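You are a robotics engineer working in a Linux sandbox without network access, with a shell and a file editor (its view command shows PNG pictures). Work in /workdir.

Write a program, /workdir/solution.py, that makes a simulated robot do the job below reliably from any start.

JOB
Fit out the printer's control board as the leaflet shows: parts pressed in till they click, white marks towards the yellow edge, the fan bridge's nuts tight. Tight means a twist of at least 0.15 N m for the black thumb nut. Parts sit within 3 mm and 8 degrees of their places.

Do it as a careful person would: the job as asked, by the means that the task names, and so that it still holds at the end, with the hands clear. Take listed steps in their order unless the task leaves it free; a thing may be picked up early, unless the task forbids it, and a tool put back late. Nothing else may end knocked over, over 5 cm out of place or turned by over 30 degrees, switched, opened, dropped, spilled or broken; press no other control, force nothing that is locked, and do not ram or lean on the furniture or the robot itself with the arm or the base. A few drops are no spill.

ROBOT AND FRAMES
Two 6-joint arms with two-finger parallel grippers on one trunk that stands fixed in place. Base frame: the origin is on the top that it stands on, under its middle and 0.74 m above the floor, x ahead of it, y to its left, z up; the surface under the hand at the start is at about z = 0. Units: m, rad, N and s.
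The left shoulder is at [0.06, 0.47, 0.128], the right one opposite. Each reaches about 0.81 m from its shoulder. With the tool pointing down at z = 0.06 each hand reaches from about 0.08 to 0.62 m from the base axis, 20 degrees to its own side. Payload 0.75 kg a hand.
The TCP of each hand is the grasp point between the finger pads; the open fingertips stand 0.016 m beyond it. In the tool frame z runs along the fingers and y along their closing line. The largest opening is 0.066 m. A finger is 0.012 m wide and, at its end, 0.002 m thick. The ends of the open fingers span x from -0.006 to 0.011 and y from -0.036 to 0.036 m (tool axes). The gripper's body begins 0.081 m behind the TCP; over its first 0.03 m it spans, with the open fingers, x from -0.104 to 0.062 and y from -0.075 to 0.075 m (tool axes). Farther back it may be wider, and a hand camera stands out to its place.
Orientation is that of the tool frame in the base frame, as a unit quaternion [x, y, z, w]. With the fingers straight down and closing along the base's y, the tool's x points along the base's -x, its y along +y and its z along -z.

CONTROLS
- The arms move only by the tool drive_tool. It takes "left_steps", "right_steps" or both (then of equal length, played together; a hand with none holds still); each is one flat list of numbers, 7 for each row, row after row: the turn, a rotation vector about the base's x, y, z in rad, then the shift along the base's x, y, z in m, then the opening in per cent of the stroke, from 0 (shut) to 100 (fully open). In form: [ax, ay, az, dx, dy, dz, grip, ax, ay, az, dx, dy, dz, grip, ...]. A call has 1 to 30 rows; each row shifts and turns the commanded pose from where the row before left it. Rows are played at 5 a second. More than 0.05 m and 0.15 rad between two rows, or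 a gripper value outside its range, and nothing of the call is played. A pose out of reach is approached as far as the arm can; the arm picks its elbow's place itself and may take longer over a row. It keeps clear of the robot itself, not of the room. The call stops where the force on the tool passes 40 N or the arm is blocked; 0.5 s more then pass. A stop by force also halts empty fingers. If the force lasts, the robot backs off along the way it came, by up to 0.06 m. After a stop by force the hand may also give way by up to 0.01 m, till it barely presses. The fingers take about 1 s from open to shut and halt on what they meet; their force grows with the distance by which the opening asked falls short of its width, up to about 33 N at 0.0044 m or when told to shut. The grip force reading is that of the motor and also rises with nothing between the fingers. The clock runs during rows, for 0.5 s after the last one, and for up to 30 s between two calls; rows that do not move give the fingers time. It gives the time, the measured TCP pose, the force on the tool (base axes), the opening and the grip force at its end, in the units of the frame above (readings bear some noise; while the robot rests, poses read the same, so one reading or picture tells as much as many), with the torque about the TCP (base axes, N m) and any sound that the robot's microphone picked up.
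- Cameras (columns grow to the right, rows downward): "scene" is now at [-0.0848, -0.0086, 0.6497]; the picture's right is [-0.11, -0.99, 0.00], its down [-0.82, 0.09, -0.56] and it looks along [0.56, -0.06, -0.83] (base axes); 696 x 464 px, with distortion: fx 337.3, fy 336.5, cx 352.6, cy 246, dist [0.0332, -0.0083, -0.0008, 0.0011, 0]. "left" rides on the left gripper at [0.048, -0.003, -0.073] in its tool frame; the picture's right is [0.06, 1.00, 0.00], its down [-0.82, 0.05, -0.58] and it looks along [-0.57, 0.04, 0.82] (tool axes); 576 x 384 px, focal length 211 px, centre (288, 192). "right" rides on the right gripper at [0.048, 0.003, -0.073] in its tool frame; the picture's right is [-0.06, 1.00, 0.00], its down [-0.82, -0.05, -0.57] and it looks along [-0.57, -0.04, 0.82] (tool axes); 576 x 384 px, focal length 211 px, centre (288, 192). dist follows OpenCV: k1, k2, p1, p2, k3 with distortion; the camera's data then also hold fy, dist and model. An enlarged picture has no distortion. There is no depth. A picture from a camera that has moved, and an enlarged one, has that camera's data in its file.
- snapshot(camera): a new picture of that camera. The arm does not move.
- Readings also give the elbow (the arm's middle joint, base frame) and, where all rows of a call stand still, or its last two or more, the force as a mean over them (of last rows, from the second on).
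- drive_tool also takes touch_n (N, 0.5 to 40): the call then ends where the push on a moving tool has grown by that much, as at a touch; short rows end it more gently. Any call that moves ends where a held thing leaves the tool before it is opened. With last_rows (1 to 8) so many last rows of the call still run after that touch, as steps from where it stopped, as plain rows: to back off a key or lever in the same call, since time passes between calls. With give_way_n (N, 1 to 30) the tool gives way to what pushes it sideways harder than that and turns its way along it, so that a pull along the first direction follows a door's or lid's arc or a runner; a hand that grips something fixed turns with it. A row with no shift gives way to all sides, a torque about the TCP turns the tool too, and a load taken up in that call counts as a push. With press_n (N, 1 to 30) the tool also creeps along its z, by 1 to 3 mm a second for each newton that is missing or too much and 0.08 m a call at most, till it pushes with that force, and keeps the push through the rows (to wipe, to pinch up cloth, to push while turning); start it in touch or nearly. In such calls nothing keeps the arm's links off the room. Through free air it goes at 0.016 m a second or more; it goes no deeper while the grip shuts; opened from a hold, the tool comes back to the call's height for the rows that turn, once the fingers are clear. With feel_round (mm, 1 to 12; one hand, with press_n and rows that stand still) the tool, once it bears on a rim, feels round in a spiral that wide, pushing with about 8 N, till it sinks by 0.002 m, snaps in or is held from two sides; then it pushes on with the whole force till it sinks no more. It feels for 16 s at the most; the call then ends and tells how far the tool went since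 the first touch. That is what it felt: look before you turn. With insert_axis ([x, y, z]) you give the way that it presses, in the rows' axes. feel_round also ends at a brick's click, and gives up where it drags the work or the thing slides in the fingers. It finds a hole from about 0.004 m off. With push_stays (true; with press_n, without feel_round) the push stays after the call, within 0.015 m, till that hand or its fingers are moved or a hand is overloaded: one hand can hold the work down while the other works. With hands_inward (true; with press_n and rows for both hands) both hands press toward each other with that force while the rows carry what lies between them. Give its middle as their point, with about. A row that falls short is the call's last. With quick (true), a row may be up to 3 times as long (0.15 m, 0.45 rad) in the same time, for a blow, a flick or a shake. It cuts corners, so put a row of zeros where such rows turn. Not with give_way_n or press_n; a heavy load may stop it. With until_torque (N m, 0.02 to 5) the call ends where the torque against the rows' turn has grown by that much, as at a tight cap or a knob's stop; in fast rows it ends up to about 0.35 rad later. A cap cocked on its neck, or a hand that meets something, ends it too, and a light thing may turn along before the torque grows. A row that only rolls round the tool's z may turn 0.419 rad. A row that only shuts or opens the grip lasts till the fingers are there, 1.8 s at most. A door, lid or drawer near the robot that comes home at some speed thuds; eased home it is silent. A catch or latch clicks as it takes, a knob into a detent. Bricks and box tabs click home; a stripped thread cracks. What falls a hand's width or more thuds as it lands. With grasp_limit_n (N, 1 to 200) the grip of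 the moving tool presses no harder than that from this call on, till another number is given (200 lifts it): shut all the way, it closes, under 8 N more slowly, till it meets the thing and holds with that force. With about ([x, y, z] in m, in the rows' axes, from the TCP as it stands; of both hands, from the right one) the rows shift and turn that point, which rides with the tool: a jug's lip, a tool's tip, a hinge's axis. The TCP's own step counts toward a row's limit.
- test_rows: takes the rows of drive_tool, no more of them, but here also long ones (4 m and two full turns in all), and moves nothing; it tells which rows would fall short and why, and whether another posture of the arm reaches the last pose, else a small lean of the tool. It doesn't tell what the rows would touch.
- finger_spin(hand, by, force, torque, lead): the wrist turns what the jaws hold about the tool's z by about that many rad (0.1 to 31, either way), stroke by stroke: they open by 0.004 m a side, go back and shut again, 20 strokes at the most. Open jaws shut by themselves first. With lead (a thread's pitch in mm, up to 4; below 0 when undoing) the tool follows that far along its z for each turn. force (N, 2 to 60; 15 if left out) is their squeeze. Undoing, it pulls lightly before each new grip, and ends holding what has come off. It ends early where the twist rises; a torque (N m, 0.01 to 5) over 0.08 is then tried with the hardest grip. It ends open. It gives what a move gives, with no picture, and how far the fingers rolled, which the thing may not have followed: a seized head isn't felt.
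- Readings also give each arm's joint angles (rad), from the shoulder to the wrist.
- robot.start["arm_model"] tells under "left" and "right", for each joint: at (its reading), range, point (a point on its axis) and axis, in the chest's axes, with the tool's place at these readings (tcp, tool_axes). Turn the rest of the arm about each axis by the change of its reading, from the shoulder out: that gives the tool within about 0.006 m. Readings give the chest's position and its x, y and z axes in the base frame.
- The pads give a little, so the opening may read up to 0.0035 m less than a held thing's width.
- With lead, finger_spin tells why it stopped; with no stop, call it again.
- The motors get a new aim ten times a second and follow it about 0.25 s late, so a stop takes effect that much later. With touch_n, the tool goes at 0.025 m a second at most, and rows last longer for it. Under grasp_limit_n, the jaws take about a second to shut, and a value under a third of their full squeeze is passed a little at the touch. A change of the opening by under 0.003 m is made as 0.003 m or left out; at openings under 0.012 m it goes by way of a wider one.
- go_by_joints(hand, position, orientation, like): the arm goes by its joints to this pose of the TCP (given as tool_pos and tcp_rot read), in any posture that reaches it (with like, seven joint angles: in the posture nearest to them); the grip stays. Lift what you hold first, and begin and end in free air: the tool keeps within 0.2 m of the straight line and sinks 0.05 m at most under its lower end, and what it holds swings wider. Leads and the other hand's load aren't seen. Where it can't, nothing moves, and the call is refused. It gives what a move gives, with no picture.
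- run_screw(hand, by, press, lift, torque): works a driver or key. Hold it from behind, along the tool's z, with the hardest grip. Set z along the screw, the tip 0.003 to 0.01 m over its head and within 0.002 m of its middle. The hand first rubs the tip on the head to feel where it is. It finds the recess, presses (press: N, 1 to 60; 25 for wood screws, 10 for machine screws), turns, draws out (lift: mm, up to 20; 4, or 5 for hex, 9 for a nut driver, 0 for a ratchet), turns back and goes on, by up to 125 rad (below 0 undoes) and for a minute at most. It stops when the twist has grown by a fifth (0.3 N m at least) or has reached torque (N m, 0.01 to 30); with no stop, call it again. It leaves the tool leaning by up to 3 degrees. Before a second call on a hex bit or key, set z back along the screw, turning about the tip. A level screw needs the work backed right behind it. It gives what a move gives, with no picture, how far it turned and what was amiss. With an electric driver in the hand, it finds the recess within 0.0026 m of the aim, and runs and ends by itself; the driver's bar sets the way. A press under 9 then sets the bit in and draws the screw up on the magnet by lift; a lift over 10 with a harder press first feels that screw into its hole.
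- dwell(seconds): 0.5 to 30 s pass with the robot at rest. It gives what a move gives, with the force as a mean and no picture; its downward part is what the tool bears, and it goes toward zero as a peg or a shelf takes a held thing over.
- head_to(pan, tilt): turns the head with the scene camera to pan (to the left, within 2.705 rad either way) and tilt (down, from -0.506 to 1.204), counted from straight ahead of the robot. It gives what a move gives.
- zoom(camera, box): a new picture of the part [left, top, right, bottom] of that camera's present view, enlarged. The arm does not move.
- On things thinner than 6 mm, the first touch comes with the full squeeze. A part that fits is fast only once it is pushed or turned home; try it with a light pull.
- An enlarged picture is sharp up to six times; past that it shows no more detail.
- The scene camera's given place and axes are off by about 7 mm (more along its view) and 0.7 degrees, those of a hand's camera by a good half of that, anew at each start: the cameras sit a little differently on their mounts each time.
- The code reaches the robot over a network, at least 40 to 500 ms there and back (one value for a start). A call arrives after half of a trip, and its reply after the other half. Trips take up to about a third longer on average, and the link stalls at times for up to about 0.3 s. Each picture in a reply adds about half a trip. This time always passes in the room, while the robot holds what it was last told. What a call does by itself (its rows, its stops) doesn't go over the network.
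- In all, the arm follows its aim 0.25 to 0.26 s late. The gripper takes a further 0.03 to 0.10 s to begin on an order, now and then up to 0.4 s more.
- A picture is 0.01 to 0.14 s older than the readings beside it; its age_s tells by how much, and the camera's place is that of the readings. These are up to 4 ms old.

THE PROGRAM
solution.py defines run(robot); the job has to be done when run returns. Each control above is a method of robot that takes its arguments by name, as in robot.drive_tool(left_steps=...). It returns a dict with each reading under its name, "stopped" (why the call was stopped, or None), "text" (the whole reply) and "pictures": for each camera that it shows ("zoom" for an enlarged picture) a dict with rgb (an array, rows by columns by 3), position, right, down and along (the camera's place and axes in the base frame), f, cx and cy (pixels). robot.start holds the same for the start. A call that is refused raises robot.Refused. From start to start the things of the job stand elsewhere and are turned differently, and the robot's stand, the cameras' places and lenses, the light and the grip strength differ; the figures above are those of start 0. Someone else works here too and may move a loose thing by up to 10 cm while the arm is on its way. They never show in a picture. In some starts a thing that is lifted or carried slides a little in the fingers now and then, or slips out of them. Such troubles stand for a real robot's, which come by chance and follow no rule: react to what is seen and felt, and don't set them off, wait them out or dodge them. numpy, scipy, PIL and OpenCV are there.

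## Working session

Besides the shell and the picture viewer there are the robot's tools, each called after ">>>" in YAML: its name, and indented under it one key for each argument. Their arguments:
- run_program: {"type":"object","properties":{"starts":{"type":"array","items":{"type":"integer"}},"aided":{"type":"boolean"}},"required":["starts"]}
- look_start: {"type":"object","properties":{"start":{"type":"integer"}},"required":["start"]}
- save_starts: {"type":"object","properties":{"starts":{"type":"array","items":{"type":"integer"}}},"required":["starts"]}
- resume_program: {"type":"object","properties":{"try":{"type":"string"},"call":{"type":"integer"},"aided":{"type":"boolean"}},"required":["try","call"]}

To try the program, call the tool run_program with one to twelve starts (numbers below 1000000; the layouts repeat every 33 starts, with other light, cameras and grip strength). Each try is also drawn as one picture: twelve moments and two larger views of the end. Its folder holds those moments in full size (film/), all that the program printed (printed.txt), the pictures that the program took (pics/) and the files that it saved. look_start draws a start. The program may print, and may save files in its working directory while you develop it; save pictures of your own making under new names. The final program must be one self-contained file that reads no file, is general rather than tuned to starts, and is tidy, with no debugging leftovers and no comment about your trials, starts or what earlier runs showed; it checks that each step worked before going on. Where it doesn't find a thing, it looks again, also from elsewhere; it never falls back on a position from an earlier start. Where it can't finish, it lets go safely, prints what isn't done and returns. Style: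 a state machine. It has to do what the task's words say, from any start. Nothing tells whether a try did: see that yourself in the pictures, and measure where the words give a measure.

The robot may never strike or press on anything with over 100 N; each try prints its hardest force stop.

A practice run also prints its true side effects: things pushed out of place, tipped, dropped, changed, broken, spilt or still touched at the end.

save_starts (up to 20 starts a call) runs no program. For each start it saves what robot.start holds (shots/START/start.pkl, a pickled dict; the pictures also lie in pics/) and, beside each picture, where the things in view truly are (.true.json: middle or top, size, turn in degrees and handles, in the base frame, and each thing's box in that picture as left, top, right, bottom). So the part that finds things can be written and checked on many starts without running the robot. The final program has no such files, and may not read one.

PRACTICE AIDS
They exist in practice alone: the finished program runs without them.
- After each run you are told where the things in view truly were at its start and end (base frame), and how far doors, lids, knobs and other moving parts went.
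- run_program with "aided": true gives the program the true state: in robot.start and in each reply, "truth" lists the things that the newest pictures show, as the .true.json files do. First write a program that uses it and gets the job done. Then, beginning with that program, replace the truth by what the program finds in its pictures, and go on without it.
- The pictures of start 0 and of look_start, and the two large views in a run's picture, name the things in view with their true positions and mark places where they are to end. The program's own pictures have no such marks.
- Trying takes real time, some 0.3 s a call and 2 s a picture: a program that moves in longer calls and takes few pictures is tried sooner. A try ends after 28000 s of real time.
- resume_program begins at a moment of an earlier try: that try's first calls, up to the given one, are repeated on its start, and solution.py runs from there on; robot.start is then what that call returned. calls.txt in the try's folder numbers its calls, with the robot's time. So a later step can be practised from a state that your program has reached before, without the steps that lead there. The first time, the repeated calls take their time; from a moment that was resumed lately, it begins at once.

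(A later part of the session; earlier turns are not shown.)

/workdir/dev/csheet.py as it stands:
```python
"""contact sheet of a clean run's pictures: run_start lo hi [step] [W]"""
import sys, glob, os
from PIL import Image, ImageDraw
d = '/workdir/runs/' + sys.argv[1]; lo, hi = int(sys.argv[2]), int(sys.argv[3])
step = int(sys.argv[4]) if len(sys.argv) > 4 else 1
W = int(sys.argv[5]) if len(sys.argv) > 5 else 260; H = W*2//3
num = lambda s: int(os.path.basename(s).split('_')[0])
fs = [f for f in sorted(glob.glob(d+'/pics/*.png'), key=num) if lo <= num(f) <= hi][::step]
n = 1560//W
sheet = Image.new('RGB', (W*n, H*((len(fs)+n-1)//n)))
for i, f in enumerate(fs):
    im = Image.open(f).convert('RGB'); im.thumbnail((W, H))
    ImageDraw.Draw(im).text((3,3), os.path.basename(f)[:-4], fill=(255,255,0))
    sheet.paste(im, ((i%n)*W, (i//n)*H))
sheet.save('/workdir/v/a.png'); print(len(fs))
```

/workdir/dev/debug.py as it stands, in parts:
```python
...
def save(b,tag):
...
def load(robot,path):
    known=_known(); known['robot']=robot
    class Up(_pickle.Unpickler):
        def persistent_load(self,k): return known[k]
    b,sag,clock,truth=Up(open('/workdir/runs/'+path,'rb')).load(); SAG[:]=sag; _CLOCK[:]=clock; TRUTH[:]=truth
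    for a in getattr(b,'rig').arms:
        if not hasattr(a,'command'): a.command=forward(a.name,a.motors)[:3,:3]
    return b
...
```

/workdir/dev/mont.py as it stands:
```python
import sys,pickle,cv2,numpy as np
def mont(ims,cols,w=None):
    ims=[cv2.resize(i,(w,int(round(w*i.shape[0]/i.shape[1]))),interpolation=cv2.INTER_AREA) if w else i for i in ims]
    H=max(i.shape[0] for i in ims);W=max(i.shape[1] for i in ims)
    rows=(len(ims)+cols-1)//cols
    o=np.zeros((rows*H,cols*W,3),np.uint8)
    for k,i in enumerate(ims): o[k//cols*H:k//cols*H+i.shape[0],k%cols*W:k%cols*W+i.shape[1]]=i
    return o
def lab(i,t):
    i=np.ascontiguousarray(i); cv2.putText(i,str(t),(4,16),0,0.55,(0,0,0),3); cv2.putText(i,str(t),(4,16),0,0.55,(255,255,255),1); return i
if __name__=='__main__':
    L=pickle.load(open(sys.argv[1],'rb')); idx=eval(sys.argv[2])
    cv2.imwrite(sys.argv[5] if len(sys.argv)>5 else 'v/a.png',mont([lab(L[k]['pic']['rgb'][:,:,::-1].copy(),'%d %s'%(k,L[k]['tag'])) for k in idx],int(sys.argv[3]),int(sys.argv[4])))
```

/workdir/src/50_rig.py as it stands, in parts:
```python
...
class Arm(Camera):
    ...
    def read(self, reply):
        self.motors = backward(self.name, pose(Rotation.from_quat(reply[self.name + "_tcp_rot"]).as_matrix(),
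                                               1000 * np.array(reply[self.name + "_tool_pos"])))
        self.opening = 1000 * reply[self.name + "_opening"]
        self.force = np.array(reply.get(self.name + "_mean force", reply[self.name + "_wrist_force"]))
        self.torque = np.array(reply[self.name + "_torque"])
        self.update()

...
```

```bash
cd /workdir && python3 - <<'EOF'
import re
L=open('runs/047_start209/calls.txt').read().splitlines()
for l in L:
    t=float(l.split()[1])
    if 1490<t<1620: print(l[:200], end=' | ')
EOF
echo; cat src/80_planner.py
```

```text
793 1490.7 s drive_tool | 794 1491.1 s zoom | 795 1493.2 s drive_tool | 796 1500.1 s drive_tool | 797 1503.9 s drive_tool | 798 1504.4 s zoom | 799 1508.9 s drive_tool | 800 1509.3 s zoom | 801 1509.9 s zoom | 802 1514.7 s drive_tool | 803 1515.1 s zoom | 804 1515.6 s zoom | 805 1523.2 s drive_tool | 806 1525.3 s drive_tool | 807 1527.2 s drive_tool | 808 1527.5 s zoom | 809 1529.1 s drive_tool | 810 1530.8 s drive_tool | 811 1532.0 s drive_tool | 812 1533.3 s drive_tool | 813 1534.7 s drive_tool | 814 1536.0 s drive_tool | 815 1538.2 s drive_tool | 816 1538.6 s zoom | 817 1545.6 s drive_tool | 818 1546.9 s drive_tool | 819 1548.2 s drive_tool | 820 1549.5 s drive_tool | 821 1550.7 s drive_tool | 822 1554.1 s drive_tool | 823 1554.4 s snapshot | 824 1558.2 s drive_tool | 825 1558.7 s zoom | 826 1564.4 s drive_tool | 827 1564.8 s zoom | 828 1571.9 s drive_tool | 829 1573.8 s drive_tool | 830 1574.2 s zoom | 831 1574.9 s zoom | 832 1575.7 s zoom | 833 1576.4 s zoom | 834 1577.2 s zoom | 835 1578.0 s zoom | 836 1578.8 s zoom | 837 1579.5 s zoom | 838 1583.7 s drive_tool | 839 1584.0 s snapshot | 840 1588.6 s drive_tool | 841 1592.4 s drive_tool | 842 1592.8 s snapshot | 843 1595.6 s drive_tool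 | 844 1596.0 s snapshot | 845 1600.8 s drive_tool | 846 1604.1 s drive_tool | 847 1604.5 s snapshot | 848 1607.5 s drive_tool | 849 1607.9 s snapshot | 850 1611.4 s drive_tool | 851 1611.8 s zoom | 852 1612.4 s zoom | 853 1616.7 s drive_tool | 
# ---------------------------------------------------------------------------------------------
# Planning grasps
# ---------------------------------------------------------------------------------------------

SPARE = 4.5       # how far each finger stands off a part before it closes
RELEASE = 2.5     # and how far it opens to let a fitted part go
HAND_OVER = 1.0   # the cost of passing a part on; all costs are in this measure
FETCHING_OUT = 7.0  # and that of setting it down to take it anew
LUMP = Shape([block(20, 20, (-10, 12), "white")], 4)  # stands for a part that has not been recognised
FINGER_EDGES = np.array([(x0 + back * slope, y0 + back * flare, 16 - back) for back in (0, 1.5, 3, 5, 7, 10, 14, 20, 30, 45)
                         for x0, slope in ((-1.8, -0.36), (8.2, 0.21)) for y0, flare in ((0, 0.1), (1.6, 0.43))]
                        + [(x, y, 16) for x in (0.7, 3.2, 5.7) for y in (0, 1.6)], "f")
PALM_BALLS = np.array([(*middle, radius) for link, middle, radius in ARM_BALLS if link == 6 and middle[2] < -60], "f")


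@dataclass
class Grasps:
    """Poses of the tool in a part's frame, with the widths between the fingers and the costs."""
    tool: np.ndarray
    width: np.ndarray
    cost: np.ndarray
    slant: np.ndarray = None  # by so much the fingers close askew, and turn the part into their line

    def __post_init__(self):
        if self.slant is None:
            self.slant = np.zeros_like(self.cost)

    def __getitem__(self, index):
        return Grasps(*(values[index] for values in vars(self).values()))

    def __len__(self):
        return len(self.cost)

    def __add__(self, other):
        return Grasps(*(np.concatenate(pair) for pair in zip(vars(self).values(), vars(other).values())))

    def dearer(self, cost):
        """Those that stay possible at this further cost."""
        return Grasps(self.tool, self.width, self.cost + cost, self.slant)[np.isfinite(cost)]

    def turned(self, turns):
        """The same holds, for each of some turns that leave the part looking the same."""
        return functools.reduce(Grasps.__add__, [Grasps(S @ self.tool, self.width, self.cost, self.slant) for S in turns])

    def slanted(self, angle):
        return Grasps(self.tool, self.width, self.cost + 4 * abs(angle), np.full(len(self), angle))

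    @property
    def closing(self):
        """The tool's poses while the fingers close."""
        turns = np.broadcast_to(np.eye(4), self.tool.shape).copy()
        turns[..., :3, :3] = spin(0, self.slant)
        return self.tool @ shift(TIP - 3 * Z) @ turns @ shift(3 * Z - TIP)

    def best(self, count):
        return self[np.argsort(self.cost)[:count]]


def seen_from(tools, points):
    """Points in the frames of an array of tools."""
    return (np.asarray(points, "f") - tools[..., None, :3, 3].astype("f")) @ tools[..., :3, :3].astype("f")


def finger_distance(points, width, spare):
    """How far points of the tool's frame lie, at least, from the room that the fingers sweep to take a thing."""
    x, y, back = points[..., 0], np.abs(points[..., 1]) - (width[..., None] / 2).astype("f"), 16 - points[..., 2]
    wide = np.minimum(back, 62)
    sides = np.maximum((-1.8 - 0.36 * wide - x) * 0.94, (x - 8.2 - 0.21 * wide) * 0.98)
    return np.maximum(np.maximum(sides, np.maximum(-back, back - 85)), np.maximum(-y, (y - spare - 1.6 - 0.43 * wide) * 0.92))


def finger_points(points, width):
    """Points given for one shut finger, on both fingers at each of these widths."""
    moved = points + (width[:, None, None] / 2 * Y).astype("f")
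    return np.concatenate([moved, moved * np.array([1, -1, 1], "f")], 1)


def placed(tools, points):
    """Points of each tool's frame in the frame that the tools are given in."""
    return points @ np.swapaxes(tools[..., :3, :3], -1, -2).astype("f") + tools[..., None, :3, 3].astype("f")


@functools.lru_cache(None)
def grasps_of(kind):
    """All ways to pinch a kind of part, the dearer the less of the pads they put on it."""
    pad = np.array([(x, 0, z) for x in np.linspace(-1, 7.4, 7) for z in np.linspace(10.4, 15.6, 7)])
    tools, widths, costs = [], [], []
    for grip, angle, sense in itertools.product(kind.grips + kind.makeshifts, np.arange(24) * 15 * DEG, (-1, 1)):
        low, high, closing = np.array(grip.low, float), np.array(grip.high, float), np.eye(3)[grip.axis]
        R = frame(spin(grip.axis, angle) @ np.roll(closing, 1), sense * closing)
        wide, _, deep = np.abs(R.T) @ (high - low) / 2
        for bite, side in itertools.product((3, 4.2, 6, 8.5, 12, 18, 25), np.arange(-4, 5) * 3.2):
            if abs(side) < wide + 2 and bite < max(13, 2 * deep - 3):
                T = pose(R, (low + high) / 2 + R @ ((side, 0, bite - deep) - TIP))
                inside = np.minimum(carry(T, pad) - low, high - carry(T, pad)).min(1)
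                share = np.mean(np.clip(inside / 1.5, 0, 1))
                if share > 0.16:
                    tools.append(T)
                    widths.append((high - low) @ closing)
                    costs.append(grip.cost + 3 * max(0, 0.5 - share) + 0.2 * (1 - share) + 0.1 * abs(np.sin(2 * angle)))
    grasps = Grasps(np.array(tools), np.array(widths), np.array(costs))
    own = seen_from(grasps.tool, kind.body.points)
    proud = np.abs(own[..., 1]) > grasps.width[:, None] / 2 + 0.3
    free = np.where(proud, finger_distance(own, grasps.width, SPARE), 9).min(1)
    grasps = grasps.dearer(np.where(free > 0.8, 0.3 * np.clip(2 - free, 0, 2), np.inf))
    return grasps.turned(kind.symmetry[:max(1, len(kind.symmetry) // 2)])


def snatches(part, count=6000):
    """Pinches at random across whatever a part offers, the dearer the more it would wedge out of them."""
    body, tools = part.kind.body, np.tile(np.eye(4), (count, 1, 1))
    yaw, pitch, roll = RANDOM.uniform(-1, 1, (3, count)) * np.array([[180], [50], [25]]) * DEG
    tools[:, :3, :3] = part.pose[:3, :3].T @ spin(2, yaw) @ spin(1, pitch) @ spin(0, roll) @ DOWN
    tools[:, :3, 3] = RANDOM.uniform(body.low, body.high, (count, 3)) - tools[:, :3, :3] @ TIP
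    own = seen_from(tools, body.points)
    outside = np.maximum(np.abs(own[..., 0] - TIP[0]) - 5 - 0.28 * (TIP[2] - own[..., 2]), own[..., 2] - TIP[2])
    (inner_low, inner_high), (low, high) = (
        (np.where(outside < margin, own[..., 1], 99).min(1), np.where(outside < margin, own[..., 1], -99).max(1)) for margin in (-2.5, 2))
    tools[:, :3, 3] += tools[:, :3, 1] * (low + high)[:, None] / 2
    taper = (high - low) - (inner_high - inner_low)
    return Grasps(tools, high - low, 2.5 + 0.4 * taper)[(taper < 5) & (inner_high - inner_low > 4)]


def hand_clearance(tools, widths, spare, things):
    """Free room between the hand, in each of these poses, and some things."""
    tips = placed(tools, TIP[None].astype("f"))[:, 0]
    middle = tips.mean(0)
    corners = finger_points(np.array([(x, y, z) for x, z in ((-1.8, 16), (8.2, 16)) for y in (0, spare + 1.6)]
                                     + [(x, spare + 18.8, -24) for x in (-16.2, 16.7)], "f"), widths)
    corners, palm = placed(tools, corners), placed(tools, PALM.corners[None].astype("f"))
    free, edges = np.full(len(tools), 20.0), [np.zeros((0, 3))]
    for shape, place in things:
        distance = shape.distance(carry(inverse(place), middle))
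        if distance < 80:
            free = np.minimum(free, shape.distance(carry(inverse(place), corners)).min(1))
        if distance < 200 and carry(place, shape.hull)[:, 2].max() > middle[2] + 10:
            free = np.minimum(free, shape.distance(carry(inverse(place), palm)).min(1) - 6)
        if distance < 200:
            edges.append(carry(place, shape.points))
    edges = np.vstack(edges)
    away, above = np.linalg.norm(edges[:, :2] - middle[:2], axis=1), edges[:, 2] - tips[:, 2].min()
    close, high = edges[(above > -8) & (away < 45 + 1.5 * above) & (away < 110)], edges[(above > 25) & (away < 200)][::3]
    for k in range(0, len(tools), 200):
        some = slice(k, k + 200)
        if len(close):
            free[some] = np.minimum(free[some], finger_distance(seen_from(tools[some], close), widths[some], spare).min(1))
        if len(high):
            free[some] = np.minimum(free[some], PALM.distance(seen_from(tools[some], high)).min(1) - 6)
    return free


def sharing_cost(first, second):
    """For each pair of grasps, the cost of two hands holding the part like that at once."""
    cost = np.full((len(first), len(second)), np.inf)
    a, b = np.nonzero(first.tool[:, :3, 2] @ second.tool[:, :3, 2].T < np.cos(68 * DEG))
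    palms = [placed(grasps.tool, PALM_BALLS[None, :, :3]) for grasps in (first, second)]
    edges = [placed(grasps.tool, finger_points(FINGER_EDGES, grasps.width)) for grasps in (first, second)]
    for k in range(0, len(a), 3000):
        i, j = a[k:k + 3000], b[k:k + 3000]
        free = finger_distance(seen_from(second.tool[j], edges[0][i]), second.width[j], SPARE).min(1)
        i, j, free = i[free > 0.7], j[free > 0.7], free[free > 0.7]
        free = np.minimum(free, finger_distance(seen_from(first.tool[i], edges[1][j]), first.width[i], SPARE).min(1))
        apart = np.linalg.norm(palms[0][i, :, None] - palms[1][j, None], axis=-1) - PALM_BALLS[:, 3] - PALM_BALLS[:, 3:]
        free = np.minimum(free, apart.min((1, 2)) / 4)
        opposed = np.maximum(0, -(first.tool[i, :3, 2] * second.tool[j, :3, 2]).sum(1) - 0.5)
        cost[i, j] = np.where(free > 0.7, 0.5 * np.clip(2.7 - free, 0, 2) + opposed, np.inf)
    return cost


def strain(postures):
    """The cost of working in these postures: near the joints' limits, stretched, or with a straight wrist."""
    cost = (4 * np.maximum(0, 0.2 - leeway(postures)) + 3 * np.maximum(0, 0.7 - postures[..., 4])
            + 1.5 * np.maximum(0, 1 - postures[..., 2]) + 10 * np.maximum(0, 0.7 - postures[..., 2]))
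    return np.where((leeway(postures) > 0.02) & (postures[..., 2] > 0.45), cost, np.inf)


def lean(tools):
    return np.arccos(np.clip(-tools[..., 2, 2], -1, 1))


def tippiness(kind, grasps):
    """How readily a part that is pushed on its stem swings round between the fingers: lever by footing."""
    foot = kind.shape.hull[kind.shape.hull[:, 2] < 0.1 - kind.stem]
    footing = np.ptp(unit(np.cross(grasps.tool[:, :3, 1], Z)) @ foot.T, axis=1) / 2
    return ((grasps.tool @ (*TIP, 1))[:, 2] + kind.stem) / (footing + 2)


class Planner:
    """Finds the cheapest way to get a part from where it is into a hand that can fit it at its seat."""

    def __init__(self, bench, kind, seat):
        self.bench, self.room, self.kind, self.seat = bench, bench.room, kind, shift(seat)
        self.whim = 0.0  # after a failure, costs are shaken by this much to give another plan a chance
        self.targets = {}
        self.tried = []  # the tool's poses in which picking the part up has been tried

    def reach_cost(self, arm, tools):
        postures = backward(arm.name, tools)
        cost = np.maximum(strain(postures), strain(backward(arm.name, tools @ shift(-20 * Z))))
        fine = np.isfinite(cost)
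        cost[fine] += np.where(self.room.clearance(arm, postures[fine], True, LINKS) > 5, 0, np.inf)
        from_base = np.linalg.norm(placed(tools, PALM_BALLS[None, :, :3])[..., :2] - SHOULDERS[arm.name][:2], axis=-1) - PALM_BALLS[:, 3]
        return cost + np.maximum(0, 108 - from_base.min(-1)) / 10 + RANDOM.uniform(0, self.whim, len(cost))

    def fitting(self, arm, grasps):
        """The grasps with which an arm can fit the part, at what that costs."""
        bench, kind = self.bench, self.kind
        grasps = grasps[lean(grasps.tool) < 33 * DEG]
        tools = bench.board @ self.seat @ grasps.tool
        if kind is NUT:  # the wrist turns it, upright, and from the far end of its range if it can
            reach = {name: norm((bench.board @ self.seat)[:2, 3] - shoulder[:2]) for name, shoulder in SHOULDERS.items()}
            cost = (0.5 * (lean(grasps.tool) / (7 * DEG)) ** 2 + 0.2 * np.linalg.norm(grasps.tool[:, :2, 3], axis=1)
                    + 0.06 * (backward(arm.name, tools)[:, 5] - JOINT_LOW[5])
                    + (np.inf if reach[arm.name] > max(545, min(reach.values())) else 0))
        else:
            off_centre = np.linalg.norm((grasps.tool @ (*(TIP - 3 * Z), 1))[:, :2], axis=1)
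            elbow = backward(arm.name, shift((kind.stem + 10) * Z) @ tools)[:, 2]
            cost = (0.5 * (lean(grasps.tool) / (12 * DEG)) ** 2 + (0.03 if kind is BRIDGE else 0.1) * off_centre
                    + 0.25 * np.maximum(0, tippiness(kind, grasps) - 3) + np.where(elbow > 0.56, 5.5 * np.maximum(0, 1 - elbow), np.inf))
        end_on = np.maximum(0, 20 * DEG - np.arccos(unit((grasps.tool @ arm.mount)[:, :3, 3])[:, 2])) * kind.shape.high[2] / 8
        grasps = grasps.dearer(cost + end_on + self.reach_cost(arm, tools))
        if len(grasps) == 0:
            return grasps
        things = [(BOARD_BODY, bench.board)] + bench.mounted()
        begun, home = (hand_clearance(bench.board @ self.seat @ shift(lift * Z) @ grasps.tool, grasps.width, RELEASE, things)
                       for lift in (max(2.0, kind.stem - 3), -1.0))
        return grasps.dearer(np.where(begun > 0.8, 0.25 * np.clip(3 - begun, 0, 3) + 0.15 * np.clip(1 - home, 0, 3), np.inf))

    def obstacles(self, part, rise=0.0):
        """The things that stand about on the bench."""
        bench = self.bench
        things = [(HOLDERS, shift(rise * Z) @ bench.mat), (BOARD_BODY, bench.board), (LEAFLET, bench.leaflet)]
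        things += [(MAST, np.eye(4)), (BASES, np.eye(4))] + bench.mounted()
        things += [(other.kind.body, other.pose) for other in bench.parts if other is not part]
        return things + [(LUMP, shift(spot.at)) for spot in bench.spots
                         if spot.area > 120 and spot.at[2] < 30 and norm(spot.at - part.middle) > 25]

    def picking(self, arm, part, grasps):
        """Those of some grasps with which an arm can pick the part up, at what that costs."""
        bench = self.bench
        grasps = grasps[lean(part.pose @ grasps.closing) < 52 * DEG]
        tools = part.pose @ grasps.closing
        again = sum((np.linalg.norm(tools[:, :3, 3] - T[:3, 3], axis=1) < 15) & ((tools * T)[:, :3, :3].sum((1, 2)) > 2.8) for T in self.tried)
        blind = bench.hides(part.middle, (tools @ arm.mount)[:, :3, 3])
        grasps = grasps.dearer(0.6 * (lean(tools) / (45 * DEG)) ** 2 + 1.5 * blind + 0.7 * again + self.reach_cost(arm, tools)).best(900)
        if len(grasps) == 0:
            return grasps
        rise = np.clip(bench.height(part), -5, 3)
        tools = part.pose @ grasps.closing
        floor = hand_clearance(tools, grasps.width, SPARE, [(shape, shift(rise * Z) @ place) for shape, place in bench.floors()])
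        free = hand_clearance(tools, grasps.width, SPARE, self.obstacles(part, rise) + [(MAT, bench.mat)] * (not bench.on_mat(part.middle, -2)))
        return grasps.dearer(np.where((floor > 0) & (free > -2), 0.2 * np.clip(1.5 - floor, 0, 2) + 0.3 * np.clip(4 - free, 0, 6)
                                      + 2 * (free < 0), np.inf))

    def goals(self, arm, detour):
        """Grasps that an arm may take over, with the cost from there on: to fit the part, or to pass it back."""
        if (arm, detour) not in self.targets:
            grasps = grasps_of(self.kind)
            if detour:
                ends, between = self.goals(self.bench.rig.other(arm), False).best(30), grasps.dearer(RANDOM.uniform(0, 0.25, len(grasps))).best(300)
                onward = (sharing_cost(between, ends) + ends.cost).min(1, initial=np.inf)
                self.targets[arm, detour] = between.dearer(HAND_OVER + onward).best(150)
            else:
                self.targets[arm, detour] = self.fitting(arm, grasps).best(80)
        return self.targets[arm, detour]

    def onward(self, arm, holds, bound):
        """The cheapest way on from one of these holds: its cost, the hold, and the other hand's grasp, if it takes over."""
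        turned = holds.turned(self.kind.symmetry)
        direct = self.fitting(arm, turned).best(1)
        best = (bound, None, None)
        if len(direct) and direct.cost[0] < bound:
            k = np.abs(turned.tool - direct.tool[0]).sum((1, 2)).argmin()
            best = (direct.cost[0], holds[k % len(holds)], None)
        holds = holds.best(150)
        for detour in (False, True):
            if best[0] > holds.cost.min() + (1 + detour) * HAND_OVER:
                goals = self.goals(self.bench.rig.other(arm), detour)
                cost = holds.cost[:, None] + HAND_OVER + sharing_cost(holds, goals) + goals.cost
                if cost.size and cost.min() < best[0]:
                    i, j = np.unravel_index(cost.argmin(), cost.shape)
                    best = (cost[i, j], holds[i], goals[j])
        return best

    def ways_to_take(self, part):
        """Sets of grasps, each more awkward than the last."""
        grasps = grasps_of(self.kind)
        yield grasps
        if self.kind is not BRIDGE:
            yield from (grasps.slanted(slant) + grasps.slanted(-slant) for slant in (14 * DEG, 27 * DEG))
            yield snatches(part)

    def first_grasp(self, part):
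        """The arm that picks the part up, and its grasp. A part that is hemmed in is first only fetched out."""
        best, choice = np.inf, None
        for awkward, grasps in enumerate(self.ways_to_take(part)):
            for arm in sorted(self.bench.rig.arms, key=lambda arm: norm(SHOULDERS[arm.name] - part.middle)):
                holds = self.picking(arm, part, grasps)
                if len(holds):
                    cost, hold, _ = self.onward(arm, holds, min(best, holds.cost.min() + FETCHING_OUT))
                    if hold is None:
                        hold = holds.best(1)[0]
                        cost = hold.cost + FETCHING_OUT
                    if cost < best:
                        best, choice = cost, (arm, hold)
            if best < 4.5 + awkward:
                break
        if choice is None:
            raise Trouble(f"there is no way to take the {self.kind.name}")
        self.tried.append(part.pose @ choice[1].closing)
        return choice

    def hold(self, part):
        return Grasps(inverse(part.place)[None], np.array([part.holder.opening + 1.2]), np.zeros(1))

    def best_seat(self, part):
        """The held part's pose in the board's frame when it is fitted, whichever way round suits the arm."""
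        costs = [self.fitting(part.holder, self.hold(part).turned([S])).cost.min(initial=np.inf) for S in self.kind.symmetry]
        return self.seat @ self.kind.symmetry[np.argmin(costs)]

    def resting_place(self, part):
        """A tool pose that sets the held part down in the open, as flat as the hand lets it."""
        bench, arm, count = self.bench, part.holder, 1200
        planes = ConvexHull(self.kind.body.hull).equations
        faces, heights = planes[:, :3] @ part.place[:3, :3].T, -planes @ (*self.kind.shape.middle, 1)
        below = np.flatnonzero(faces[:, 2] > np.cos(45 * DEG))
        downs = np.vstack([Z, faces[below[np.argsort(heights[below] - 10 * faces[below, 2])[:4]]]])
        tools, choice = np.tile(np.eye(4), (count, 1, 1)), RANDOM.integers(len(downs), size=count)
        tools[:, :3, :3] = spin(2, RANDOM.uniform(-np.pi, np.pi, count)) @ np.array([align(down, -Z) for down in downs])[choice]
        tools[:, :2, 3] = RANDOM.uniform((130, -330), (480, 330), (count, 2))
        lowest = placed(tools, carry(part.place, self.kind.body.hull)[None])[..., 2].min(1)
        tips = placed(tools, finger_points(FINGER_EDGES, np.full(count, arm.opening + 2 * RELEASE)))[..., 2].min(1)
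        tools[:, 2, 3] = np.where(bench.on_mat(tools[:, :3, 3]), carry(bench.mat, MAT.high)[2], 0) + 1 - np.minimum(lowest, tips)
        middles = placed(tools, carry(part.place, self.kind.shape.middle)[None, None])[:, 0]
        free = np.min([shape.distance(carry(inverse(place), middles)) for shape, place in self.obstacles(part)], 0) - self.kind.shape.radius
        board = BOARD_BODY.distance(carry(inverse(bench.board), middles))
        palms = placed(tools, PALM_BALLS[None, :, :3])
        roomy = np.min([shape.distance(carry(inverse(place), palms)) - PALM_BALLS[:, 3] for shape, place in self.room.obstacles[1:]], (0, 2))
        rim = np.abs(np.abs(carry(inverse(bench.mat), middles)[:, :2]) - MAT.high[:2]).min(1)
        cost = (np.maximum(0, 45 - free) / 10 + np.maximum(0, 90 - board) / 15 + np.maximum(0, lowest - tips) / 4 + 0.5 * (choice == 0)
                + np.maximum(0, 25 - roomy) / 5 + 2 * (rim < self.kind.shape.radius) + np.abs(middles[:, 1]) / 300
                + lean(tools) + self.reach_cost(arm, tools))
        if len(self.goals(arm, False)) == 0:  # only the other arm can fit it
            cost += np.maximum(0, np.linalg.norm(middles[:, :2] - SHOULDERS[bench.rig.other(arm).name][:2], axis=1) - 520) / 20
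        if not np.isfinite(cost).any():
            raise Trouble(f"there is no room for the {self.kind.name}")
        return tools[cost.argmin()]

    def meeting(self, part, grasp):
        """The giver's posture for a hand-over: low, beside the board, and easy for both arms."""
        giver, count = part.holder, 6000
        taker, hold = self.bench.rig.other(giver), inverse(part.place)
        poses = np.tile(np.eye(4), (count, 1, 1))
        poses[:, :3, :3] = Rotation.from_quat(RANDOM.normal(size=(count, 4))).as_matrix()
        poses[:, :3, 3] = RANDOM.uniform((140, -140, 80), (300, 140, 220), (count, 3))
        poses = poses[(lean(poses @ hold) < 105 * DEG) & (lean(poses @ grasp.tool) < 105 * DEG)]
        cost = poses[:, 2, 3] / 150 + np.clip(carry(inverse(self.bench.board), poses[:, :3, 3])[:, 0] + 110, 0, 50) / 50
        for arm, tool in ((giver, hold), (taker, grasp.tool)):
            for back in (0, 55):
                postures = backward(arm.name, poses @ tool @ shift(-back * Z))
                cost += strain(postures) / 2 + np.maximum(0, np.abs(postures[:, [0, 3]]) - (1.55, 1)) @ (1, 0.1)
                fine = np.isfinite(cost)
                poses, postures, cost = poses[fine], postures[fine], cost[fine]
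                free = self.room.clearance(arm, postures, True)
                cost += np.where(free > 8, np.maximum(0, 35 - free) / 50, np.inf)
        theirs, radii = arm_balls(taker, backward(taker.name, poses @ grasp.tool), grasp.width)
        postures = backward(giver.name, poses @ hold)
        own, own_radii = arm_balls(giver, postures, giver.opening)
        apart = np.linalg.norm(own[:, :, None] - theirs[:, None], axis=-1) - own_radii[:, None] - radii
        cost += np.where(np.minimum(apart[:, LINKS].min((1, 2)), apart[:, :, LINKS].min((1, 2))) > 15, 0, np.inf)
        if not np.isfinite(cost).any():
            raise Trouble("the hands cannot meet")
        return postures[cost.argmin()]
```

View /workdir/runs/047_start213/film.png

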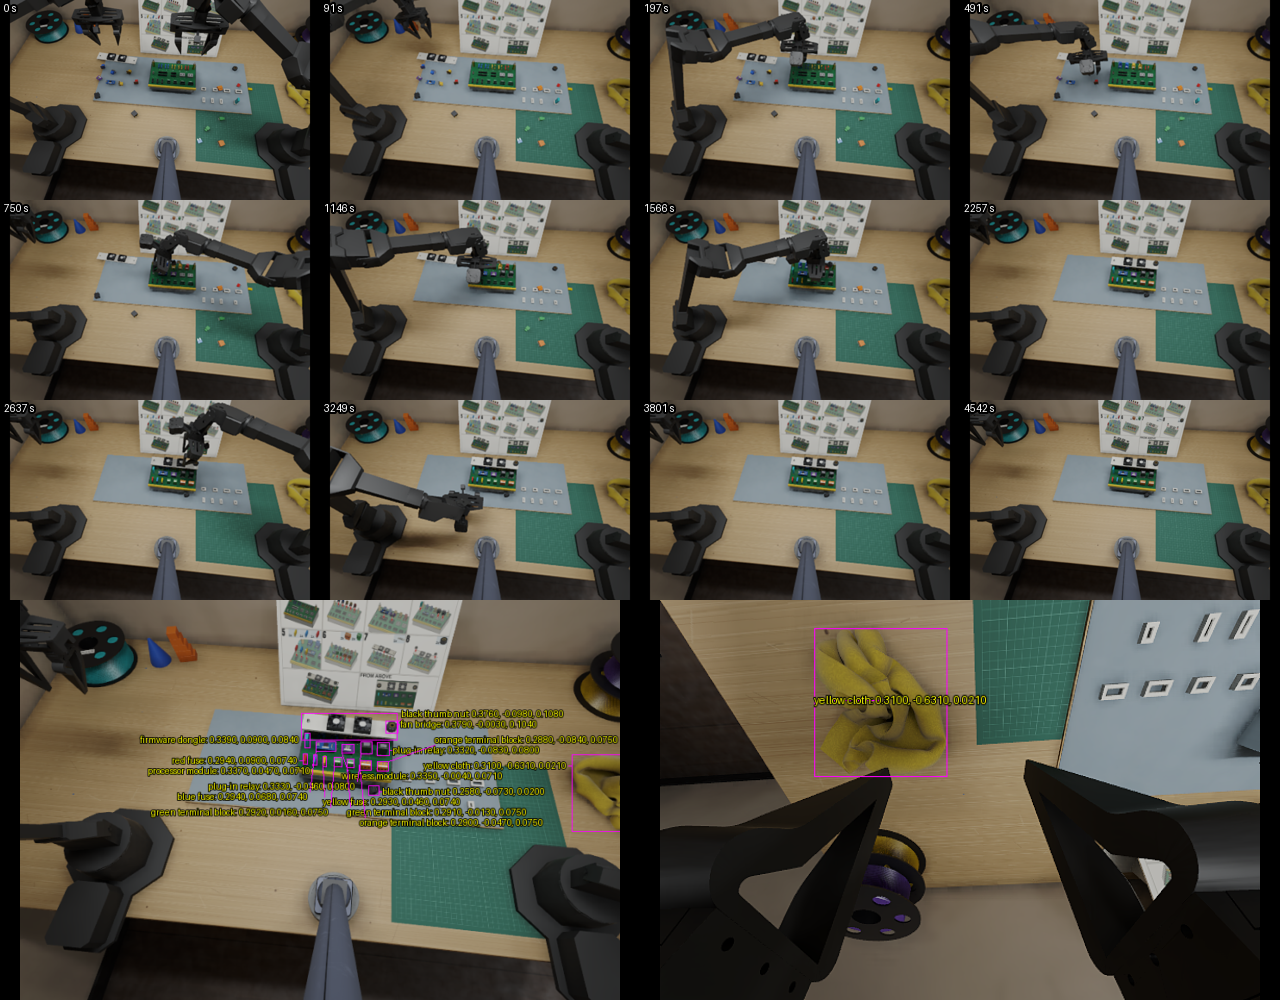

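```bash
cd /tmp && python3 - <<'EOF'
L=open('/workdir/runs/047_start213/calls.txt').read().splitlines()
for l in L:
    t=float(l.split()[1])
    if 2040<t<2200: print(l[:200].replace(' s ',' ').replace('drive_tool','d'), end=' | ')
EOF
python3 /workdir/dev/csheet.py 047_start209 830 880 1 260; cp /workdir/v/a.png /workdir/v/b.png; cat /workdir/dev/lib.py
```

```text
1342 2041.0 d | 1343 2042.1 d | 1344 2046.5 d | 1345 2047.5 d | 1346 2049.0 d | 1347 2050.3 d | 1348 2051.3 d | 1349 2054.9 d | 1350 2055.0 zoom | 1351 2057.0 d | 1352 2058.1 d | 1353 2059.1 d | 1354 2060.4 d | 1355 2061.4 d | 1356 2065.7 d | 1357 2066.7 d | 1358 2067.8 d | 1359 2069.1 d | 1360 2070.2 d | 1361 2073.6 d | 1362 2073.8 zoom | 1363 2075.5 d | 1364 2076.6 d | 1365 2077.8 d | 1366 2078.9 d | 1367 2081.3 d | 1368 2082.3 d | 1369 2083.2 d | 1370 2084.0 d | 1371 2085.0 d | 1372 2085.8 d | 1373 2086.7 d | 1374 2087.6 d | 1375 2088.4 d | 1376 2089.5 d | 1377 2090.6 d | 1378 2092.4 d | 1379 2092.6 zoom | 1380 2094.8 d | 1381 2099.0 d | 1382 2099.2 zoom | 1383 2099.7 zoom | 1384 2100.1 zoom | 1385 2100.5 zoom | 1386 2101.0 zoom | 1387 2101.5 zoom | 1388 2102.1 zoom | 1389 2102.5 zoom | 1390 2106.9 d | 1391 2107.1 snapshot | 1392 2111.7 d | 1393 2116.5 d | 1394 2116.6 zoom | 1395 2116.9 zoom | 1396 2123.5 d | 1397 2123.7 zoom | 1398 2123.9 zoom | 1399 2131.2 d | 1400 2136.6 d | 1401 2138.1 d | 1402 2138.2 zoom | 1403 2139.5 d | 1404 2140.6 d | 1405 2142.2 d | 1406 2143.3 d | 1407 2144.4 d | 1408 2145.5 d | 1409 2146.6 d | 1410 2147.6 d | 1411 2149.8 d | 1412 2150.0 zoom | 1413 2157.6 d | 1414 2158.7 d | 1415 2159.7 d | 1416 2160.8 d | 1417 2161.9 d | 1418 2166.6 d | 1419 2171.5 d | 1420 2171.7 snapshot | 1421 2176.1 d | 1422 2176.3 zoom | 1423 2176.5 zoom | 1424 2180.4 d | 1425 2180.5 zoom | 1426 2180.8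 zoom | 1427 2184.4 d | 1428 2184.5 zoom | 1429 2188.1 d | 1430 2188.2 zoom | 1431 2195.0 d | 1432 2195.2 zoom | 1433 2195.7 zoom | 1434 2196.1 zoom | 1435 2196.6 zoom | 1436 2197.1 zoom | 1437 2197.5 zoom | 1438 2197.9 zoom | 1439 2198.4 zoom | 11
import sys,pickle,time,glob,json; sys.path.insert(0,'/workdir/dev')
for _f in sorted(glob.glob('/workdir/src/*.py')): exec(compile(open(_f).read(),_f,'exec'))
from mont import mont,lab
np.set_printoptions(precision=2,suppress=True,linewidth=160)
def show(pic,scale=1,gamma=0.75): return cv2.resize((np.clip(pic.rgb[:,:,::-1]*0.85,0,1)**gamma*255).astype('u1'),None,fx=scale,fy=scale,interpolation=cv2.INTER_CUBIC)
def over(im,shape,pic,T,scale=1,colour=(255,255,0),size=10):
    s=shape.sight(inverse(T)[:3,3],np.array([[0,0,1.]]),1,None,3000); Pc=carry(T,s.edge)
    for u in (pic.project(Pc[Pc[:,2]>5])+.5)*scale-.5:
        if np.abs(u).max()<5000: cv2.circle(im,tuple(int(x) for x in np.round(u*16)),size,colour,-1,cv2.LINE_AA,4)
    return im
def draw(shape,pic,T,scale=1): return over(show(pic,scale),shape,pic,T,scale)
def tool_of(r,h): return pose(Rotation.from_quat(r[h+'_tcp_rot']).as_matrix(),1000*np.array(r[h+'_tool_pos']))
def stream(path):
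    out=[]
    with open(path,'rb') as f:
        while True:
            try: out.append(pickle.load(f))
            except EOFError: return out
class Lazy(dict):
    def __missing__(self,k):
        if k!='P': raise KeyError(k)
        return Picture((self['rgb'] if 'rgb' in self else cv2.imdecode(self['jpg'],1)).astype('f')/np.asarray(self['white'],'f'),self['focal'],self['centre'],self['camera'])
def pics(run):
    out=stream('/workdir/runs/%s/pics.pkl'%run)
    return [Lazy(d) for d in out]
KIND={k.name:k for v in list(globals().values()) for k in (v.values() if isinstance(v,dict) else v if isinstance(v,list) else [v]) if isinstance(k,Kind)}
def sheet(run,sel=None,cols=4,w=440,out='v/a.png'):
    L=pics(run); ims=[]
    for k,d in enumerate(L):
        if sel is not None and not (sel(d) if callable(sel) else d['n'] in sel): continue
        im=show(d['P'])
        if 'T' in d: over(im,BOARD if d['kind']=='board' else finger_ends(d['opening']) if d['kind']=='hand' else KIND[d['kind']].shape,d['P'],d['T'])
        ims.append(lab(im,'#%d %s'%(d['n'],d['tag'])))
    cv2.imwrite('/workdir/'+out,mont(ims,cols,w)); print(len(L),'pictures')
def state(path):
    known={}
    for k,v in list(globals().items()):
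        if k.startswith('_'): continue
        for n,o in (v.items() if isinstance(v,dict) else enumerate(v) if isinstance(v,list) else [(None,v)]):
            if isinstance(o,(Kind,Shape)): known[(k,n)]=o
            if isinstance(o,Kind):
                for j,g in enumerate(o.grips): known[(k,n,j)]=g
        if isinstance(v,type): known[('class',k)]=v
    known['robot']=None
    class Up(pickle.Unpickler):
        def persistent_load(self,k): return known[k]
    b,sag,clock,truth=Up(open('/workdir/runs/'+path,'rb')).load(); SAG[:]=sag
    return b
def rect(d,origin,u,v,half=13,s=14,gamma=0.6,T=None):
    P=d['P']; g=np.arange(-half*s,half*s)/s; pts=np.array(origin)+g[None,:,None]*np.array(u)+g[:,None,None]*np.array(v)
    px=P.project(carry(d['T'] if T is None else T,pts)).astype('f'); im=cv2.remap(show(P,gamma=gamma),px,None,cv2.INTER_CUBIC)
    for k in range(-half,half+1):
        c=(0,0,255) if k%5==0 else (255,255,0); L=10 if k%5==0 else 5; x=(k+half)*s
        cv2.line(im,(x,half*s-L),(x,half*s+L),c); cv2.line(im,(half*s-L,x),(half*s+L,x),c)
    return lab(im,'#%d'%d['n'])
_SHAPES={}
def hid(d):
    out=[]
    for s,p in d['hidden']:
        key=(len(s),round(float(sum(np.abs(c[0]).sum() for c in s)),2))
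        if key not in _SHAPES: _SHAPES[key]=Shape(s,3)
        out.append((_SHAPES[key],p))
    return out
```

View /workdir/v/b.png

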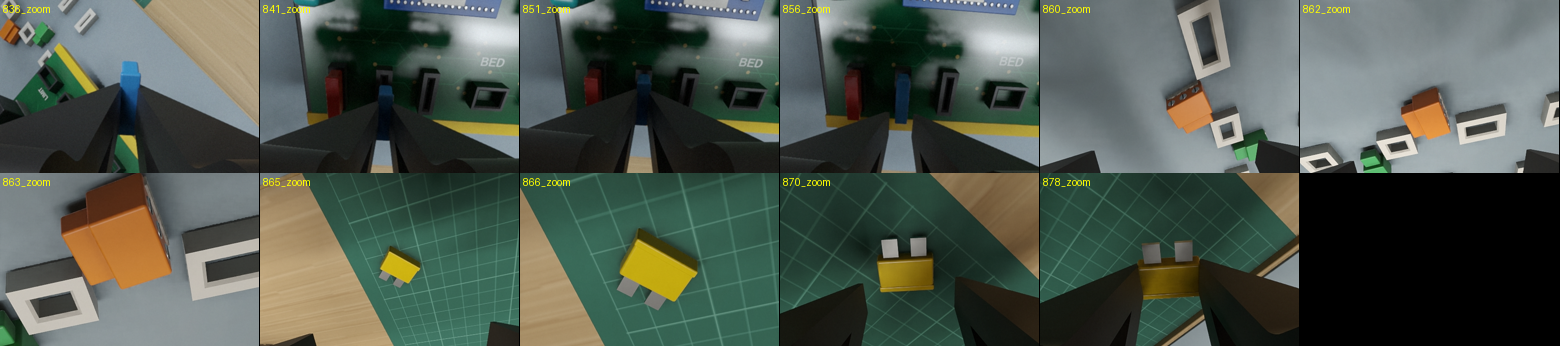

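```bash
cd /tmp && python3 - <<'EOF'
import json,glob,os,numpy as np
def info(run,lo,hi):
    num=lambda s:int(os.path.basename(s).split('_')[0])
    for f in sorted(glob.glob(f'/workdir/runs/{run}/pics/*.json'),key=num):
        if lo<=num(f)<=hi:
            c=json.load(open(f)); p=np.array(c['position']); a=np.array(c['along']); d=np.array(c['down'])
            r=a*np.cos(np.radians(24))-d*np.sin(np.radians(24))
            print(os.path.basename(f),p,a,'target',np.round(p+r*(0.01-p[2])/r[2],3))
info('047_start209',870,892); print(); info('047_start213',1470,1500)
EOF
python3 /workdir/dev/csheet.py 047_start209 879 892 1 390; cp /workdir/v/a.png /workdir/v/b.png;  python3 /workdir/dev/csheet.py 047_start213 1465 1530 1 260; python3 -c "
from PIL import Image
a=Image.open('/workdir/v/a.png');b=Image.open('/workdir/v/b.png');c=Image.new('RGB',(1560,a.height+b.height));c.paste(b,(0,0));c.paste(a,(0,b.height));c.save('/workdir/v/a.png')"
```

```text
870_zoom.json [ 0.0485 -0.088   0.0954] [ 0.5501 -0.5578 -0.6215] target [ 0.082 -0.117  0.01 ]
878_zoom.json [ 0.0497 -0.0904  0.1176] [ 0.5558 -0.5633 -0.6114] target [ 0.094 -0.128  0.01 ]
885_right.json [ 0.1628 -0.1388  0.2158] [-0.1044  0.5897 -0.8009] target [ 0.097 -0.085  0.01 ]
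888_zoom.json [ 0.1083 -0.1547  0.1361] [-0.0552  0.8445 -0.5326] target [ 0.089 -0.07   0.01 ]
890_zoom.json [ 0.1933 -0.0515  0.1487] [-0.8059 -0.2692 -0.5274] target [ 0.1   -0.073  0.01 ]

1471_zoom.json [0.5153 0.0514 0.0738] [-0.663  -0.6619 -0.3498] target [ 0.477 -0.008  0.01 ]
1482_zoom.json [0.5106 0.0416 0.099 ] [-0.661  -0.6582 -0.3607] target [ 0.459 -0.04   0.01 ]
1490_right.json [ 0.2252 -0.1425  0.2061] [-0.4212  0.6171 -0.6646] target [ 0.173 -0.07   0.01 ]
1492_zoom.json [ 0.1915 -0.1481  0.1675] [-0.0036  0.5272 -0.8498] target [ 0.265 -0.074  0.01 ]
1493_zoom.json [ 0.1915 -0.1482  0.1675] [-0.0036  0.527  -0.8499] target [ 0.265 -0.074  0.01 ]
1495_zoom.json [ 0.1761 -0.088   0.1869] [ 0.1343 -0.251  -0.9586] target [ 0.261 -0.081  0.01 ]
1496_zoom.json [ 0.1761 -0.088   0.1869] [ 0.1343 -0.251  -0.9586] target [ 0.261 -0.081  0.01 ]
1498_zoom.json [0.1985 0.0183 0.14  ] [-0.4062 -0.7465 -0.527 ] target [ 0.17  -0.069  0.01 ]
1500_zoom.json [ 0.2422 -0.1225  0.1759] [-0.6914  0.3754 -0.6174] target [ 0.171 -0.065  0.01 ]
3
32
```

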